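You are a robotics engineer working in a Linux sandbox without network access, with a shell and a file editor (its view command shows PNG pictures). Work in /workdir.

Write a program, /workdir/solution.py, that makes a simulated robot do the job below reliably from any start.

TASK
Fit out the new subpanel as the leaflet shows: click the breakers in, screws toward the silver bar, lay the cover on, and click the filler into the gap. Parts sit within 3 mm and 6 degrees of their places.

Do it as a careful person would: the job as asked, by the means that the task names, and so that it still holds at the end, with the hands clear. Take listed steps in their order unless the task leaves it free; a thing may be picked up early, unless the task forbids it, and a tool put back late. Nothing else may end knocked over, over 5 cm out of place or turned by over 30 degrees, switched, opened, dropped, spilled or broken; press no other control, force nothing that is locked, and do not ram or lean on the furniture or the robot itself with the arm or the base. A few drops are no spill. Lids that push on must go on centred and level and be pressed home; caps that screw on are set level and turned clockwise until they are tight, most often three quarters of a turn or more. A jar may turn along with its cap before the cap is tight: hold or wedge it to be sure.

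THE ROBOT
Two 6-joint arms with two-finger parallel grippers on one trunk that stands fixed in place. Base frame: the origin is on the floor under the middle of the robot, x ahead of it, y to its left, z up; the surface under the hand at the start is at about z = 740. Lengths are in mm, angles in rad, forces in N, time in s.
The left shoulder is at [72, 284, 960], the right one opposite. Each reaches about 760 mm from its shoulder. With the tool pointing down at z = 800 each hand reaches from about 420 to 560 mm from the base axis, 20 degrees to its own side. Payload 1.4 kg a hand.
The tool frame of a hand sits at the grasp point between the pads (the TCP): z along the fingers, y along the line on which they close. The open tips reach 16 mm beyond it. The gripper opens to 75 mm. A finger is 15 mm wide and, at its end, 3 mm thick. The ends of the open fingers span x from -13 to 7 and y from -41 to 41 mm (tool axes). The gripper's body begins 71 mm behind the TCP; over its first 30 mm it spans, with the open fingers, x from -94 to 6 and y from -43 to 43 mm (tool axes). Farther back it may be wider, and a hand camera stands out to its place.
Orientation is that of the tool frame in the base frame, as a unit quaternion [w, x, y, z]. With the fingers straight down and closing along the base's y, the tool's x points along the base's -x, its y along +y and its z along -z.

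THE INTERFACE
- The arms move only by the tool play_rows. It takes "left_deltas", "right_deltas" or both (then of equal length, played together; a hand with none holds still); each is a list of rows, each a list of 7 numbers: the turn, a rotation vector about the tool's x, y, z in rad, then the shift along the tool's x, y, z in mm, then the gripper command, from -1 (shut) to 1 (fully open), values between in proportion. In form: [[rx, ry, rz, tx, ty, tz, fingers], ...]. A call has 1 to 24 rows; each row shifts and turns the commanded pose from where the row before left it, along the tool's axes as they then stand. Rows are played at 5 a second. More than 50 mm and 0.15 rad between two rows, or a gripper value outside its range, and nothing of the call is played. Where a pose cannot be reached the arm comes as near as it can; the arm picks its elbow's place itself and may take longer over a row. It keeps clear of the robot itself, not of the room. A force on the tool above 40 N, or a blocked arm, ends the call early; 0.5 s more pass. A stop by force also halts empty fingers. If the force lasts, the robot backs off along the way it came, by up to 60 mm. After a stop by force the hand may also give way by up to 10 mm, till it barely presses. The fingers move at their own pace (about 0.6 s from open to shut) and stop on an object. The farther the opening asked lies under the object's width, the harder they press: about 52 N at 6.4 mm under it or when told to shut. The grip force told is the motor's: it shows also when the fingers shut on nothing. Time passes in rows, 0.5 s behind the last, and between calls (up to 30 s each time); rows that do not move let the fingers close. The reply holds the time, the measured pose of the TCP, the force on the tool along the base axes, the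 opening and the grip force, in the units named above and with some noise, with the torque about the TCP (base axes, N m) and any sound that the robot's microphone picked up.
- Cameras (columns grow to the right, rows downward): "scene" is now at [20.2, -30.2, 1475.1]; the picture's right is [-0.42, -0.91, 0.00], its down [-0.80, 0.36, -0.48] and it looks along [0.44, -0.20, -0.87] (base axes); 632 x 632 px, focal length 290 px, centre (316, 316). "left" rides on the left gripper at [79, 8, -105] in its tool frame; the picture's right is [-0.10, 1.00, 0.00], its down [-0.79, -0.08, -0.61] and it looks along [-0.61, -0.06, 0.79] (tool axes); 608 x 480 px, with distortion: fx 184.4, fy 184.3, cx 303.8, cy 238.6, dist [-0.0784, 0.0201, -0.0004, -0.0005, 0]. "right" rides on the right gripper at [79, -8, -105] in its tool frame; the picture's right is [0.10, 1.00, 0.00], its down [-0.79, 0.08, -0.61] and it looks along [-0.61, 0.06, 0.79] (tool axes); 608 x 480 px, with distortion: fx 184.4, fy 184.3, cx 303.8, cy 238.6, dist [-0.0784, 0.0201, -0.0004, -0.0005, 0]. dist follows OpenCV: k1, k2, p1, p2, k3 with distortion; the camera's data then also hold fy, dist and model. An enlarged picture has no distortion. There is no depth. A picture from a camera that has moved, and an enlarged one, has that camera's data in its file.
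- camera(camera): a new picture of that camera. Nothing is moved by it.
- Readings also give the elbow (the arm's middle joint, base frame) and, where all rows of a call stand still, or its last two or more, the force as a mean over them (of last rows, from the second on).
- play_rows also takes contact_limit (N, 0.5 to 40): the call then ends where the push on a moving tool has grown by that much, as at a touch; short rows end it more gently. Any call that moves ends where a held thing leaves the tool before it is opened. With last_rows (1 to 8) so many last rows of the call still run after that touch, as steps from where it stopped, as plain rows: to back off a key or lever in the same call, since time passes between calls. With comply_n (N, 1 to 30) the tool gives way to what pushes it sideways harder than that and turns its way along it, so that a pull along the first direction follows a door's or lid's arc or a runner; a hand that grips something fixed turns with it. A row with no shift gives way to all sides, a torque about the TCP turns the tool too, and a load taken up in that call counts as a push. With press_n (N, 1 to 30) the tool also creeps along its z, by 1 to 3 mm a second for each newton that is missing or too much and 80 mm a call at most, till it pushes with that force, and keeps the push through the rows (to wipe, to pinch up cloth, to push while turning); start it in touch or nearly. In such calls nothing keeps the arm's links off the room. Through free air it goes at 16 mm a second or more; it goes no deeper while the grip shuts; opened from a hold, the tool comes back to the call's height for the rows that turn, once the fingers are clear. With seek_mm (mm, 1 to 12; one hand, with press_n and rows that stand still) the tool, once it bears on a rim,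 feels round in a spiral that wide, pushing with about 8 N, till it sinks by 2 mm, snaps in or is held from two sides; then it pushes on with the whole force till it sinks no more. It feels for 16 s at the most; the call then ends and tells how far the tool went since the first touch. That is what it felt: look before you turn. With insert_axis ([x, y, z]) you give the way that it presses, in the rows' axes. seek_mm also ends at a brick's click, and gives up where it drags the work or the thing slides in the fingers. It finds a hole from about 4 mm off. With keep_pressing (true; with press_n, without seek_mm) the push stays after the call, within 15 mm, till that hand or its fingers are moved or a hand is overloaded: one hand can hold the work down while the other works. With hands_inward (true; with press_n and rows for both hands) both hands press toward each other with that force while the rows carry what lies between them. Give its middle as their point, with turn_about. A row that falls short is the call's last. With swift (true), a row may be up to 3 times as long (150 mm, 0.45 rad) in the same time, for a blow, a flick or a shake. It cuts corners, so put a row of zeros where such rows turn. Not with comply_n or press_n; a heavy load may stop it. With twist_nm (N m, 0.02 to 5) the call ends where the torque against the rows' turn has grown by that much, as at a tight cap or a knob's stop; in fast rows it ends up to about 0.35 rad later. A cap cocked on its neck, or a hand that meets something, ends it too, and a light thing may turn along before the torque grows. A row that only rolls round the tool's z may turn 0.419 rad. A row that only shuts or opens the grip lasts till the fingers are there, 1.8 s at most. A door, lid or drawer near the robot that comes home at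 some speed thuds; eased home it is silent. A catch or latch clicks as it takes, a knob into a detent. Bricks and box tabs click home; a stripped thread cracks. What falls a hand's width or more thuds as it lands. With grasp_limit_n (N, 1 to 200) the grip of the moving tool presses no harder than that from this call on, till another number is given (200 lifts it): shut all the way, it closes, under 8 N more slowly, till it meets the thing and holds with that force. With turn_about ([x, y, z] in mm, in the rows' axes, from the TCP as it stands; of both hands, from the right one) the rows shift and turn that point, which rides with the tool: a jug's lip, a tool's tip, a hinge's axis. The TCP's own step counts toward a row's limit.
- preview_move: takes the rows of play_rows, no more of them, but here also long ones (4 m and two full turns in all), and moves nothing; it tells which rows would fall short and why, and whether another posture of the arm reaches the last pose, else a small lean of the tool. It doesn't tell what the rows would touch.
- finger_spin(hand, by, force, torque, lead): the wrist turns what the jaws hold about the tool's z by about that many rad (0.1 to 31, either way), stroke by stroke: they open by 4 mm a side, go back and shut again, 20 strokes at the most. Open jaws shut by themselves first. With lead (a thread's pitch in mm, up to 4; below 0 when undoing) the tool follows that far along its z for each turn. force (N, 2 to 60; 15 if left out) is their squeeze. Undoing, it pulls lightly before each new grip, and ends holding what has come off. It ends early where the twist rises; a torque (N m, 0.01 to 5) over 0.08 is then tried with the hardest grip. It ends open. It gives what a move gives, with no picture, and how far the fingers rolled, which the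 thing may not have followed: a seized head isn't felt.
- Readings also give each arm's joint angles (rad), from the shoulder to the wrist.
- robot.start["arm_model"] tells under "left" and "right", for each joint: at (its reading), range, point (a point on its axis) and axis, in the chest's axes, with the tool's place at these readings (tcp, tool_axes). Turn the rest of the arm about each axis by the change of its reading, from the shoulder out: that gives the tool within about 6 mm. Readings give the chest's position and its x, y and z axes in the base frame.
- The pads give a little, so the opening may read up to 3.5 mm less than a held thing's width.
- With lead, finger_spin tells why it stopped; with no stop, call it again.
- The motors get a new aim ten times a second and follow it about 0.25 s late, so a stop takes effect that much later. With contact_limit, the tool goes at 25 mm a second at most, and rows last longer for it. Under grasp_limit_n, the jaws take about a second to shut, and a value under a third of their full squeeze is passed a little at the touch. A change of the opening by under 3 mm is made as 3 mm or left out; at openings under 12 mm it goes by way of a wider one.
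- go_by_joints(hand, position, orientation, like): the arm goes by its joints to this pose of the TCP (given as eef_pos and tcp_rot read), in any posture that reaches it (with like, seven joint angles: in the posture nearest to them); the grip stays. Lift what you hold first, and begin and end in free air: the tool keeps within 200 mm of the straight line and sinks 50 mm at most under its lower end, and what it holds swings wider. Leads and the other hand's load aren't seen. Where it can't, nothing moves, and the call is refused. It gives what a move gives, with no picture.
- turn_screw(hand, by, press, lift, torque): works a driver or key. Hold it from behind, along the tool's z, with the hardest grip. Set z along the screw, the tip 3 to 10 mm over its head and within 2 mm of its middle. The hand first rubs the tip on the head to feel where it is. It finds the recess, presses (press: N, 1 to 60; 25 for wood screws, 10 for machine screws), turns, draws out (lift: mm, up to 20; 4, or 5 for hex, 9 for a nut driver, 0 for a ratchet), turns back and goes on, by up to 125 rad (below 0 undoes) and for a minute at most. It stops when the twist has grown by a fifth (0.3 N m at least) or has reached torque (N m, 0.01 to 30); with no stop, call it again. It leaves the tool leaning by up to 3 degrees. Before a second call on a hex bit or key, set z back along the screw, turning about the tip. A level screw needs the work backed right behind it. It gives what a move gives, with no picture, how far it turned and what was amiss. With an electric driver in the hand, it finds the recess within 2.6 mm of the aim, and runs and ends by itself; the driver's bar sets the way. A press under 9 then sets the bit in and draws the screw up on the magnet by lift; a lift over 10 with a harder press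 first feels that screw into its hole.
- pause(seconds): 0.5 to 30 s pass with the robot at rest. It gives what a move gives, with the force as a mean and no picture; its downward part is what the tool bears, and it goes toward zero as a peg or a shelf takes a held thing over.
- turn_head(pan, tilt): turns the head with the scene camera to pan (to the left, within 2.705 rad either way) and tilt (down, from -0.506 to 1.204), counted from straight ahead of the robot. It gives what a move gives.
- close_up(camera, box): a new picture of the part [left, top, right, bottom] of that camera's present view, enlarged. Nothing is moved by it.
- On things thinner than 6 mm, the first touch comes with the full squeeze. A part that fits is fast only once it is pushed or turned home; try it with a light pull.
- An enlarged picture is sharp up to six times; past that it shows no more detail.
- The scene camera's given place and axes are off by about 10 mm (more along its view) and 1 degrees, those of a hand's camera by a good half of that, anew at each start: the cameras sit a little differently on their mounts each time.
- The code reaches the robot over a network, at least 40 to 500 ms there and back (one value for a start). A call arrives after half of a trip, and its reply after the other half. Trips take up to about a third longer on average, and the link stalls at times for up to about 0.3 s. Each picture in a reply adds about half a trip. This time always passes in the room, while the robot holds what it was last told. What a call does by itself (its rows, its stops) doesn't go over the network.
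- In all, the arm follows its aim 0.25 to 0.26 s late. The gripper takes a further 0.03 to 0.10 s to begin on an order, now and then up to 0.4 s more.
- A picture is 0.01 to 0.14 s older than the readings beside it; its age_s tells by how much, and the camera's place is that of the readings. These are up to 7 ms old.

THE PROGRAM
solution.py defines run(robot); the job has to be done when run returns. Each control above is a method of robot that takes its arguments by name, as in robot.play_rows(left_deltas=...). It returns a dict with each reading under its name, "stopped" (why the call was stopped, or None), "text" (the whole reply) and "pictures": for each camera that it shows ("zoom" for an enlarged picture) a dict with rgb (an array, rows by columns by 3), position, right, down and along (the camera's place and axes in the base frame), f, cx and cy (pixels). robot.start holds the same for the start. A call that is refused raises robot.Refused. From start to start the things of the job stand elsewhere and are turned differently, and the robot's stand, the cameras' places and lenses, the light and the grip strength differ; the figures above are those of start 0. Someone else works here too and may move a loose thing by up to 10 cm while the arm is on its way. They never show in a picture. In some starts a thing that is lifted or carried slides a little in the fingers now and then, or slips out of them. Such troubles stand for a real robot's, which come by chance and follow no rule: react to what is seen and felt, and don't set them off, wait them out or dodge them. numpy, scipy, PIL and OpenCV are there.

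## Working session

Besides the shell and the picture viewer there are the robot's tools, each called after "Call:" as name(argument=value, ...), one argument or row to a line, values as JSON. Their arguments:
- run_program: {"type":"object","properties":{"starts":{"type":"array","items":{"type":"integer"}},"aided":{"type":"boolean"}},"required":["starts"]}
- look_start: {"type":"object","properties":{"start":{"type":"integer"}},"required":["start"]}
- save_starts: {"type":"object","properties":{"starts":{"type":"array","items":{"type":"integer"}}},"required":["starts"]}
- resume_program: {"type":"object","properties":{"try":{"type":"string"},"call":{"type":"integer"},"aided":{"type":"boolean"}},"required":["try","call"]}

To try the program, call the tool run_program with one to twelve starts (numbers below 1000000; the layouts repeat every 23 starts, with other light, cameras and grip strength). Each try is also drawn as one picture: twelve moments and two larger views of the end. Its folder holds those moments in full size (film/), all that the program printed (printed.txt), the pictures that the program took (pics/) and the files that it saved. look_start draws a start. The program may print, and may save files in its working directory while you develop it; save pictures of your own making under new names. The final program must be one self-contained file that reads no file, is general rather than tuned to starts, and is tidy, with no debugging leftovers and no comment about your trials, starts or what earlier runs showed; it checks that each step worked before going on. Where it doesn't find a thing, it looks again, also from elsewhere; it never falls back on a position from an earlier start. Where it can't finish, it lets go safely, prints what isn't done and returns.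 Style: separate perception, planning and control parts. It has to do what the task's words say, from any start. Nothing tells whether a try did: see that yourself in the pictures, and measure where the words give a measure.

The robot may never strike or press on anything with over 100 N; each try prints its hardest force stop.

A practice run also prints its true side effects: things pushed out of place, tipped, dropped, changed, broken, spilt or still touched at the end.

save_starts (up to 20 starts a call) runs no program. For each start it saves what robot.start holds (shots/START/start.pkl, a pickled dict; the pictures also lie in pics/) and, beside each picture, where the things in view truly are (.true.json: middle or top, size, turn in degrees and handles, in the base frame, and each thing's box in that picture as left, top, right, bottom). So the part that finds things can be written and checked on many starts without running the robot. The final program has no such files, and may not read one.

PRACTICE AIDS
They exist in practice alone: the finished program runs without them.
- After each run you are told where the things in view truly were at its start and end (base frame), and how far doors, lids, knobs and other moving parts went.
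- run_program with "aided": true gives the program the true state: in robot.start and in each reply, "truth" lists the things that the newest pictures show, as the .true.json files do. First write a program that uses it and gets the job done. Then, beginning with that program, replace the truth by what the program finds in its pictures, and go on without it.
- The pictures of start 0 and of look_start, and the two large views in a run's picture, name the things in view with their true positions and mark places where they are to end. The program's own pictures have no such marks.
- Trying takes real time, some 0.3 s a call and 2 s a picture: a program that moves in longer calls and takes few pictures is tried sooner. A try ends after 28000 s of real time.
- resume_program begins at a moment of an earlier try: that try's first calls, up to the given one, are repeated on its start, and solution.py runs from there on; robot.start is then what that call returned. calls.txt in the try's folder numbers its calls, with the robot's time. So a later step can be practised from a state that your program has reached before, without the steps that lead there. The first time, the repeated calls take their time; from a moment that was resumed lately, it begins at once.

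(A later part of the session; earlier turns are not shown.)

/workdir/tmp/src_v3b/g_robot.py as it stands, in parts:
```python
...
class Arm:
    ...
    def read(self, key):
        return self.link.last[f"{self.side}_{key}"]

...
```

Call:
run_program(
  starts=[78,93,97,58,59,60,61,64,66,67,68,79],
)

```text
start 78: the program ran to its end; ended at 1308 s after 1089 calls; force stops 0; side effects: none; picture: runs/082_start78/film.png
truly, at the start (base frame, mm): new subpanel middle [595.0, -61.0, 774.0], turned -84.0 degrees; subpanel cover middle [778.0, 352.0, 750.0], turned -7.0 degrees; double breaker middle [430.0, 240.0, 765.0], turned -128.0 degrees; twenty amp breaker middle [346.0, 418.0, 752.0], turned -142.0 degrees; fifteen amp breaker middle [408.0, 20.0, 752.0], turned -87.0 degrees; ground fault breaker middle [672.0, 162.0, 752.0], turned -51.0 degrees; twenty amp breaker middle [488.0, 391.0, 752.0], turned -15.0 degrees; fifteen amp breaker middle [538.0, -533.0, 752.0], turned -131.0 degrees; fifteen amp breaker middle [476.0, -290.0, 752.0], turned -148.0 degrees; twenty amp breaker middle [644.0, -318.0, 752.0], turned 11.0 degrees; filler plate middle [346.0, -350.0, 750.0], turned 127.0 degrees
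truly, at the end (base frame, mm): new subpanel middle [512.0, -68.0, 774.0], turned -84.0 degrees; subpanel cover middle [512.0, -68.0, 810.0], turned -84.0 degrees; double breaker middle [516.0, 35.0, 794.0], turned -83.0 degrees; twenty amp breaker middle [520.0, -3.0, 794.0], turned -84.0 degrees; fifteen amp breaker middle [523.0, -28.0, 794.0], turned -84.0 degrees; ground fault breaker middle [525.0, -53.0, 794.0], turned -84.0 degrees; twenty amp breaker middle [528.0, -79.0, 794.0], turned -85.0 degrees; fifteen amp breaker middle [536.0, -155.0, 794.0], turned -85.0 degrees; fifteen amp breaker middle [533.0, -129.0, 794.0], turned -84.0 degrees; twenty amp breaker middle [538.0, -180.0, 794.0], turned -85.0 degrees; filler plate middle [531.0, -105.0, 821.0], turned -85.0 degrees
The subpanel is fitted out.

start 93: the program ran to its end; ended at 1756 s after 1449 calls; force stops 0; side effects: none; picture: runs/082_start93/film.png
truly, at the start (base frame, mm): new subpanel middle [586.0, -29.0, 774.0], turned 82.0 degrees; subpanel cover middle [743.0, 353.0, 750.0], turned -62.0 degrees; double breaker middle [358.0, 256.0, 765.0], turned -146.0 degrees; twenty amp breaker middle [486.0, 331.0, 752.0], turned 6.0 degrees; fifteen amp breaker middle [595.0, -497.0, 752.0], turned -126.0 degrees; ground fault breaker middle [414.0, 144.0, 752.0], turned -69.0 degrees; twenty amp breaker middle [378.0, 43.0, 752.0], turned 12.0 degrees; fifteen amp breaker middle [382.0, -92.0, 752.0], turned -11.0 degrees; fifteen amp breaker middle [456.0, -258.0, 752.0], turned 47.0 degrees; twenty amp breaker middle [405.0, -441.0, 752.0], turned 7.0 degrees; filler plate middle [557.0, -359.0, 750.0], turned 75.0 degrees
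truly, at the end (base frame, mm): new subpanel middle [513.0, -1.0, 774.0], turned 84.0 degrees; subpanel cover middle [513.0, -1.0, 811.0], turned 84.0 degrees; double breaker middle [488.0, -101.0, 794.0], turned 84.0 degrees; twenty amp breaker middle [510.0, 114.0, 794.0], turned 84.0 degrees; fifteen amp breaker middle [507.0, 88.0, 794.0], turned 84.0 degrees; ground fault breaker middle [497.0, -13.0, 793.0], turned 83.0 degrees; twenty amp breaker middle [492.0, -63.0, 794.0], turned 84.0 degrees; fifteen amp breaker middle [505.0, 63.0, 794.0], turned 84.0 degrees; fifteen amp breaker middle [494.0, -38.0, 795.0], turned 83.0 degrees; twenty amp breaker middle [499.0, 13.0, 794.0], turned 84.0 degrees; filler plate middle [502.0, 38.0, 821.0], turned 84.0 degrees
Setback: the fingers met something on the way in
Setback: the twenty is not where it was
The subpanel is fitted out.

start 97: the program ran to its end; ended at 1764 s after 1310 calls; force stops 0; side effects: none; picture: runs/082_start97/film.png
truly, at the start (base frame, mm): new subpanel middle [455.0, -227.0, 774.0], turned -10.0 degrees; subpanel cover middle [776.0, 146.0, 750.0], turned -95.0 degrees; double breaker middle [496.0, 255.0, 765.0], turned 34.0 degrees; twenty amp breaker middle [514.0, -3.0, 752.0], turned -106.0 degrees; fifteen amp breaker middle [540.0, -665.0, 752.0], turned -44.0 degrees; ground fault breaker middle [521.0, 178.0, 752.0], turned -147.0 degrees; twenty amp breaker middle [379.0, 60.0, 752.0], turned 11.0 degrees; fifteen amp breaker middle [493.0, -554.0, 752.0], turned 151.0 degrees; fifteen amp breaker middle [394.0, -695.0, 752.0], turned -113.0 degrees; twenty amp breaker middle [488.0, -446.0, 752.0], turned 110.0 degrees; filler plate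 middle [723.0, -606.0, 750.0], turned -125.0 degrees
truly, at the end (base frame, mm): new subpanel middle [455.0, -227.0, 774.0], turned -10.0 degrees; subpanel cover middle [454.0, -228.0, 810.0], turned -10.0 degrees; double breaker middle [358.0, -195.0, 794.0], turned -10.0 degrees; twenty amp breaker middle [395.0, -202.0, 794.0], turned -10.0 degrees; fifteen amp breaker middle [420.0, -206.0, 794.0], turned -10.0 degrees; ground fault breaker middle [445.0, -210.0, 794.0], turned -10.0 degrees; twenty amp breaker middle [570.0, -232.0, 794.0], turned -10.0 degrees; fifteen amp breaker middle [545.0, -228.0, 794.0], turned -10.0 degrees; fifteen amp breaker middle [520.0, -224.0, 794.0], turned -10.0 degrees; twenty amp breaker middle [470.0, -215.0, 794.0], turned -10.0 degrees; filler plate middle [495.0, -220.0, 821.0], turned -11.0 degrees
Setback: the fifteen slipped out of the fingers
Setback: the fifteen slipped out of the fingers
Setback: the cover slipped out of the fingers
The subpanel is fitted out.

start 58: the program ran to its end; ended at 1419 s after 1167 calls; force stops 0; side effects: none; picture: runs/082_start58/film.png
truly, at the start (base frame, mm): new subpanel middle [581.0, -41.0, 774.0], turned -89.0 degrees; subpanel cover middle [707.0, 265.0, 750.0], turned 167.0 degrees; double breaker middle [443.0, 222.0, 765.0], turned 170.0 degrees; twenty amp breaker middle [314.0, 318.0, 752.0], turned -95.0 degrees; fifteen amp breaker middle [423.0, -393.0, 752.0], turned -23.0 degrees; ground fault breaker middle [584.0, 491.0, 752.0], turned 72.0 degrees; twenty amp breaker middle [325.0, 24.0, 752.0], turned -15.0 degrees; fifteen amp breaker middle [640.0, -287.0, 752.0], turned 114.0 degrees; fifteen amp breaker middle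 [375.0, -94.0, 752.0], turned -172.0 degrees; twenty amp breaker middle [452.0, -264.0, 752.0], turned -87.0 degrees; filler plate middle [518.0, -449.0, 750.0], turned 40.0 degrees
truly, at the end (base frame, mm): new subpanel middle [424.0, -67.0, 774.0], turned -92.0 degrees; subpanel cover middle [425.0, -67.0, 810.0], turned -92.0 degrees; double breaker middle [443.0, 35.0, 794.0], turned -92.0 degrees; twenty amp breaker middle [439.0, -80.0, 794.0], turned -91.0 degrees; fifteen amp breaker middle [437.0, -130.0, 794.0], turned -92.0 degrees; ground fault breaker middle [440.0, -54.0, 794.0], turned -91.0 degrees; twenty amp breaker middle [436.0, -181.0, 794.0], turned -93.0 degrees; fifteen amp breaker middle [441.0, -29.0, 794.0], turned -92.0 degrees; fifteen amp breaker middle [437.0, -156.0, 794.0], turned -92.0 degrees; twenty amp breaker middle [441.0, -4.0, 794.0], turned -91.0 degrees; filler plate middle [439.0, -105.0, 821.0], turned -92.0 degrees
Setback: the double is not where it was
The subpanel is fitted out.

start 59: the program ran to its end; ended at 1648 s after 1365 calls; force stops 0; side effects: none; picture: runs/082_start59/film.png
truly, at the start (base frame, mm): new subpanel middle [570.0, -40.0, 774.0], turned -90.0 degrees; subpanel cover middle [759.0, 333.0, 750.0], turned 171.0 degrees; double breaker middle [465.0, 437.0, 765.0], turned 141.0 degrees; twenty amp breaker middle [503.0, 182.0, 752.0], turned 178.0 degrees; fifteen amp breaker middle [381.0, -511.0, 752.0], turned -4.0 degrees; ground fault breaker middle [432.0, 290.0, 752.0], turned -99.0 degrees; twenty amp breaker middle [348.0, 65.0, 752.0], turned 44.0 degrees; fifteen amp breaker middle [617.0, -366.0, 752.0], turned -146.0 degrees; fifteen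 amp breaker middle [639.0, -254.0, 752.0], turned -60.0 degrees; twenty amp breaker middle [312.0, -311.0, 752.0], turned -113.0 degrees; filler plate middle [506.0, -322.0, 750.0], turned 34.0 degrees
truly, at the end (base frame, mm): new subpanel middle [406.0, -37.0, 774.0], turned -90.0 degrees; subpanel cover middle [407.0, -38.0, 810.0], turned -90.0 degrees; double breaker middle [421.0, 65.0, 794.0], turned -90.0 degrees; twenty amp breaker middle [421.0, -151.0, 794.0], turned -89.0 degrees; fifteen amp breaker middle [421.0, 1.0, 794.0], turned -90.0 degrees; ground fault breaker middle [421.0, -24.0, 794.0], turned -90.0 degrees; twenty amp breaker middle [421.0, 27.0, 794.0], turned -90.0 degrees; fifteen amp breaker middle [421.0, -100.0, 794.0], turned -90.0 degrees; fifteen amp breaker middle [421.0, -126.0, 794.0], turned -90.0 degrees; twenty amp breaker middle [421.0, -49.0, 794.0], turned -90.0 degrees; filler plate middle [422.0, -76.0, 821.0], turned 90.0 degrees
Setback: the twenty is not where it was
Setback: the fifteen slipped out of the fingers
Setback: the twenty slipped out of the fingers
Setback: the fifteen slipped out of the fingers
Setback: the cover slipped out of the fingers
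The subpanel is fitted out.

start 60: the program ran to its end; ended at 1754 s after 1213 calls; force stops 0; side effects: none; picture: runs/082_start60/film.png
truly, at the start (base frame, mm): new subpanel middle [548.0, -105.0, 774.0], turned 91.0 degrees; subpanel cover middle [722.0, 254.0, 750.0], turned 175.0 degrees; double breaker middle [485.0, 410.0, 765.0], turned 177.0 degrees; twenty amp breaker middle [330.0, 63.0, 752.0], turned -84.0 degrees; fifteen amp breaker middle [331.0, -293.0, 752.0], turned 22.0 degrees; ground fault breaker middle [457.0, 185.0, 752.0], turned 105.0 degrees; twenty amp breaker middle [309.0, 359.0, 752.0], turned 63.0 degrees; fifteen amp breaker middle [438.0, -359.0, 752.0], turned -78.0 degrees; fifteen amp breaker middle [371.0, -562.0, 752.0], turned 144.0 degrees; twenty amp breaker middle [610.0, -457.0, 752.0], turned 95.0 degrees; filler plate middle [622.0, -349.0, 750.0], turned 105.0 degrees
truly, at the end (base frame, mm): new subpanel middle [548.0, -106.0, 774.0], turned 91.0 degrees; subpanel cover middle [548.0, -106.0, 810.0], turned 91.0 degrees; double breaker middle [534.0, -207.0, 794.0], turned 91.0 degrees; twenty amp breaker middle [531.0, 8.0, 794.0], turned 91.0 degrees; fifteen amp breaker middle [533.0, -144.0, 794.0], turned 91.0 degrees; ground fault breaker middle [533.0, -119.0, 794.0], turned 91.0 degrees; twenty amp breaker middle [534.0, -169.0, 794.0], turned 91.0 degrees; fifteen amp breaker middle [531.0, -42.0, 794.0], turned 92.0 degrees; fifteen amp breaker middle [531.0, -17.0, 794.0], turned 91.0 degrees; twenty amp breaker middle [532.0, -93.0, 794.0], turned 90.0 degrees; filler plate middle [532.0, -68.0, 821.0], turned -89.0 degrees
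Setback: the fifteen slipped out of the fingers
Setback: the fifteen slipped out of the fingers
Setback: the fifteen slipped out of the fingers
The subpanel is fitted out.

start 61: the program ran to its end; ended at 1698 s after 1153 calls; force stops 1, the hardest at 40 N; side effects: none; picture: runs/082_start61/film.png
truly, at the start (base frame, mm): new subpanel middle [581.0, -35.0, 774.0], turned -87.0 degrees; subpanel cover middle [788.0, 353.0, 750.0], turned 104.0 degrees; double breaker middle [533.0, 443.0, 765.0], turned -90.0 degrees; twenty amp breaker middle [381.0, 43.0, 752.0], turned 114.0 degrees; fifteen amp breaker middle [562.0, -431.0, 752.0], turned -78.0 degrees; ground fault breaker middle [470.0, 214.0, 752.0], turned 146.0 degrees; twenty amp breaker middle [305.0, 259.0, 752.0], turned -59.0 degrees; fifteen amp breaker middle [402.0, -149.0, 752.0], turned 48.0 degrees; fifteen amp breaker middle [534.0, -291.0, 752.0], turned 156.0 degrees; twenty amp breaker middle [563.0, -556.0, 752.0], turned 179.0 degrees; filler plate middle [361.0, -282.0, 750.0], turned 90.0 degrees
truly, at the end (base frame, mm): new subpanel middle [484.0, -50.0, 774.0], turned -92.0 degrees; subpanel cover middle [484.0, -50.0, 810.0], turned -92.0 degrees; double breaker middle [502.0, 51.0, 794.0], turned -92.0 degrees; twenty amp breaker middle [501.0, 13.0, 794.0], turned -92.0 degrees; fifteen amp breaker middle [497.0, -114.0, 794.0], turned -92.0 degrees; ground fault breaker middle [499.0, -38.0, 794.0], turned -91.0 degrees; twenty amp breaker middle [498.0, -64.0, 794.0], turned -91.0 degrees; fifteen amp breaker middle [500.0, -13.0, 794.0], turned -91.0 degrees; fifteen amp breaker middle [496.0, -140.0, 794.0], turned -92.0 degrees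; twenty amp breaker middle [495.0, -165.0, 794.0], turned -92.0 degrees; filler plate middle [498.0, -88.0, 821.0], turned -92.0 degrees
Setback: the twenty slipped out of the fingers
Setback: the left arm was held up
The subpanel is fitted out.

start 64: the program ran to its end; ended at 1422 s after 1053 calls; force stops 0; side effects: none; picture: runs/082_start64/film.png
truly, at the start (base frame, mm): new subpanel middle [570.0, -90.0, 774.0], turned -90.0 degrees; subpanel cover middle [743.0, 323.0, 750.0], turned 60.0 degrees; double breaker middle [490.0, 355.0, 765.0], turned -47.0 degrees; twenty amp breaker middle [698.0, 27.0, 778.0], turned 175.0 degrees; fifteen amp breaker middle [389.0, -240.0, 752.0], turned -135.0 degrees; ground fault breaker middle [340.0, 145.0, 752.0], turned 115.0 degrees; twenty amp breaker middle [491.0, 203.0, 752.0], turned 160.0 degrees; fifteen amp breaker middle [373.0, 18.0, 752.0], turned 91.0 degrees; fifteen amp breaker middle [476.0, -469.0, 752.0], turned -127.0 degrees; twenty amp breaker middle [429.0, -372.0, 752.0], turned -60.0 degrees; filler plate middle [533.0, -325.0, 750.0], turned 165.0 degrees
truly, at the end (base frame, mm): new subpanel middle [437.0, -87.0, 774.0], turned -91.0 degrees; subpanel cover middle [438.0, -87.0, 810.0], turned -91.0 degrees; double breaker middle [453.0, 14.0, 794.0], turned -90.0 degrees; twenty amp breaker middle [451.0, -202.0, 794.0], turned -91.0 degrees; fifteen amp breaker middle [452.0, -49.0, 794.0], turned -91.0 degrees; ground fault breaker middle [452.0, -75.0, 794.0], turned -91.0 degrees; twenty amp breaker middle [452.0, -100.0, 794.0], turned -91.0 degrees; fifteen amp breaker middle [451.0, -151.0, 794.0], turned -91.0 degrees; fifteen amp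 breaker middle [451.0, -176.0, 794.0], turned -91.0 degrees; twenty amp breaker middle [453.0, -24.0, 794.0], turned -90.0 degrees; filler plate middle [453.0, -125.0, 821.0], turned -91.0 degrees
Setback: the twenty slipped out of the fingers
The subpanel is fitted out.

start 66: the program ran to its end; ended at 1580 s after 1295 calls; force stops 0; side effects: none; picture: runs/082_start66/film.png
truly, at the start (base frame, mm): new subpanel middle [422.0, -210.0, 774.0], turned -3.0 degrees; subpanel cover middle [741.0, 186.0, 750.0], turned -62.0 degrees; double breaker middle [515.0, 233.0, 765.0], turned -148.0 degrees; twenty amp breaker middle [331.0, 217.0, 752.0], turned 84.0 degrees; fifteen amp breaker middle [566.0, -423.0, 752.0], turned 124.0 degrees; ground fault breaker middle [285.0, -35.0, 752.0], turned 13.0 degrees; twenty amp breaker middle [406.0, 14.0, 752.0], turned -50.0 degrees; fifteen amp breaker middle [505.0, -394.0, 752.0], turned 3.0 degrees; fifteen amp breaker middle [597.0, -554.0, 752.0], turned 140.0 degrees; twenty amp breaker middle [293.0, -502.0, 752.0], turned -77.0 degrees; filler plate middle [412.0, -589.0, 750.0], turned 138.0 degrees
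truly, at the end (base frame, mm): new subpanel middle [421.0, -210.0, 774.0], turned -3.0 degrees; subpanel cover middle [421.0, -211.0, 810.0], turned -3.0 degrees; double breaker middle [321.0, -190.0, 794.0], turned -3.0 degrees; twenty amp breaker middle [536.0, -201.0, 794.0], turned -2.0 degrees; fifteen amp breaker middle [384.0, -193.0, 794.0], turned -3.0 degrees; ground fault breaker middle [410.0, -195.0, 794.0], turned -3.0 degrees; twenty amp breaker middle [359.0, -192.0, 794.0], turned -3.0 degrees; fifteen amp breaker middle [486.0, -198.0, 794.0], turned -3.0 degrees; fifteen amp breaker middle [511.0, -200.0, 794.0], turned -2.0 degrees; twenty amp breaker middle [435.0, -196.0, 794.0], turned -3.0 degrees; filler plate middle [459.0, -197.0, 821.0], turned 177.0 degrees
Setback: the twenty is not where it was
Setback: the twenty slipped out of the fingers
Setback: the cover is not where it was
Setback: the cover is not where it was
Setback: the cover is not where it was
Setback: the cover is not where it was
Setback: the cover is not where it was
The subpanel is fitted out.

start 67: the program ran to its end; ended at 1615 s after 1332 calls; force stops 0; side effects: none; picture: runs/082_start67/film.png
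truly, at the start (base frame, mm): new subpanel middle [587.0, -35.0, 774.0], turned -88.0 degrees; subpanel cover middle [780.0, 337.0, 750.0], turned -133.0 degrees; double breaker middle [342.0, 370.0, 765.0], turned 71.0 degrees; twenty amp breaker middle [360.0, -75.0, 752.0], turned 7.0 degrees; fifteen amp breaker middle [499.0, -510.0, 752.0], turned -109.0 degrees; ground fault breaker middle [394.0, 168.0, 752.0], turned 125.0 degrees; twenty amp breaker middle [463.0, 291.0, 752.0], turned 6.0 degrees; fifteen amp breaker middle [638.0, -262.0, 752.0], turned -174.0 degrees; fifteen amp breaker middle [390.0, -440.0, 752.0], turned 47.0 degrees; twenty amp breaker middle [737.0, -422.0, 752.0], turned 47.0 degrees; filler plate middle [436.0, -201.0, 750.0], turned 96.0 degrees
truly, at the end (base frame, mm): new subpanel middle [419.0, -37.0, 774.0], turned -88.0 degrees; subpanel cover middle [419.0, -36.0, 810.0], turned -88.0 degrees; double breaker middle [431.0, 65.0, 794.0], turned -88.0 degrees; twenty amp breaker middle [438.0, -151.0, 794.0], turned -89.0 degrees; fifteen amp breaker middle [437.0, -126.0, 794.0], turned -88.0 degrees; ground fault breaker middle [434.0, -24.0, 794.0], turned -87.0 degrees; twenty amp breaker middle [435.0, -49.0, 794.0], turned -88.0 degrees; fifteen amp breaker middle [433.0, 1.0, 794.0], turned -88.0 degrees; fifteen amp breaker middle [436.0, -100.0, 794.0], turned -88.0 degrees; twenty amp breaker middle [432.0, 27.0, 794.0], turned -88.0 degrees; filler plate middle [435.0, -74.0, 821.0], turned -87.0 degrees
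The subpanel is fitted out.

start 68: the program ran to its end; ended at 1732 s after 1176 calls; force stops 0; side effects: none; picture: runs/082_start68/film.png
truly, at the start (base frame, mm): new subpanel middle [552.0, -125.0, 774.0], turned 87.0 degrees; subpanel cover middle [744.0, 346.0, 750.0], turned -159.0 degrees; double breaker middle [299.0, 434.0, 765.0], turned 15.0 degrees; twenty amp breaker middle [291.0, 63.0, 752.0], turned 30.0 degrees; fifteen amp breaker middle [356.0, -368.0, 752.0], turned -20.0 degrees; ground fault breaker middle [482.0, 185.0, 752.0], turned -130.0 degrees; twenty amp breaker middle [363.0, 202.0, 752.0], turned 88.0 degrees; fifteen amp breaker middle [534.0, -359.0, 752.0], turned -3.0 degrees; fifteen amp breaker middle [431.0, -533.0, 752.0], turned 3.0 degrees; twenty amp breaker middle [342.0, -233.0, 752.0], turned 8.0 degrees; filler plate middle [568.0, -547.0, 750.0], turned 115.0 degrees
truly, at the end (base frame, mm): new subpanel middle [550.0, -127.0, 774.0], turned 87.0 degrees; subpanel cover middle [551.0, -128.0, 810.0], turned 87.0 degrees; double breaker middle [530.0, -228.0, 794.0], turned 87.0 degrees; twenty amp breaker middle [536.0, -113.0, 794.0], turned 87.0 degrees; fifteen amp breaker middle [540.0, -37.0, 794.0], turned 86.0 degrees; ground fault breaker middle [535.0, -139.0, 794.0], turned 87.0 degrees; twenty amp breaker middle [541.0, -12.0, 794.0], turned 87.0 degrees; fifteen amp breaker middle [533.0, -164.0, 794.0], turned 86.0 degrees; fifteen amp breaker middle [539.0, -63.0, 794.0], turned 87.0 degrees; twenty amp breaker middle [532.0, -190.0, 794.0], turned 87.0 degrees; filler plate middle [538.0, -89.0, 821.0], turned -92.0 degrees
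Setback: the double is not where it was
The subpanel is fitted out.

start 79: the program ran to its end; ended at 1605 s after 1143 calls; force stops 0; side effects: none; picture: runs/082_start79/film.png
truly, at the start (base frame, mm): new subpanel middle [422.0, -249.0, 774.0], turned -7.0 degrees; subpanel cover middle [725.0, 192.0, 750.0], turned 83.0 degrees; double breaker middle [463.0, 292.0, 765.0], turned -141.0 degrees; twenty amp breaker middle [287.0, 135.0, 752.0], turned 68.0 degrees; fifteen amp breaker middle [566.0, -585.0, 752.0], turned 175.0 degrees; ground fault breaker middle [507.0, 29.0, 752.0], turned 157.0 degrees; twenty amp breaker middle [289.0, -64.0, 752.0], turned -92.0 degrees; fifteen amp breaker middle [319.0, -440.0, 752.0], turned 132.0 degrees; fifteen amp breaker middle [427.0, -651.0, 752.0], turned -33.0 degrees; twenty amp breaker middle [456.0, -462.0, 752.0], turned -132.0 degrees; filler plate middle [562.0, -414.0, 750.0], turned 39.0 degrees
truly, at the end (base frame, mm): new subpanel middle [422.0, -249.0, 774.0], turned -7.0 degrees; subpanel cover middle [423.0, -248.0, 810.0], turned -7.0 degrees; double breaker middle [323.0, -222.0, 794.0], turned -7.0 degrees; twenty amp breaker middle [538.0, -248.0, 794.0], turned -7.0 degrees; fifteen amp breaker middle [512.0, -245.0, 794.0], turned -7.0 degrees; ground fault breaker middle [412.0, -233.0, 794.0], turned -7.0 degrees; twenty amp breaker middle [361.0, -227.0, 794.0], turned -7.0 degrees; fifteen amp breaker middle [386.0, -230.0, 794.0], turned -7.0 degrees; fifteen amp breaker middle [487.0, -242.0, 794.0], turned -7.0 degrees; twenty amp breaker middle [437.0, -236.0, 794.0], turned -7.0 degrees; filler plate middle [463.0, -238.0, 821.0], turned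 172.0 degrees
Setback: the fifteen is not where it was
Setback: the fifteen slipped out of the fingers
The subpanel is fitted out.
```

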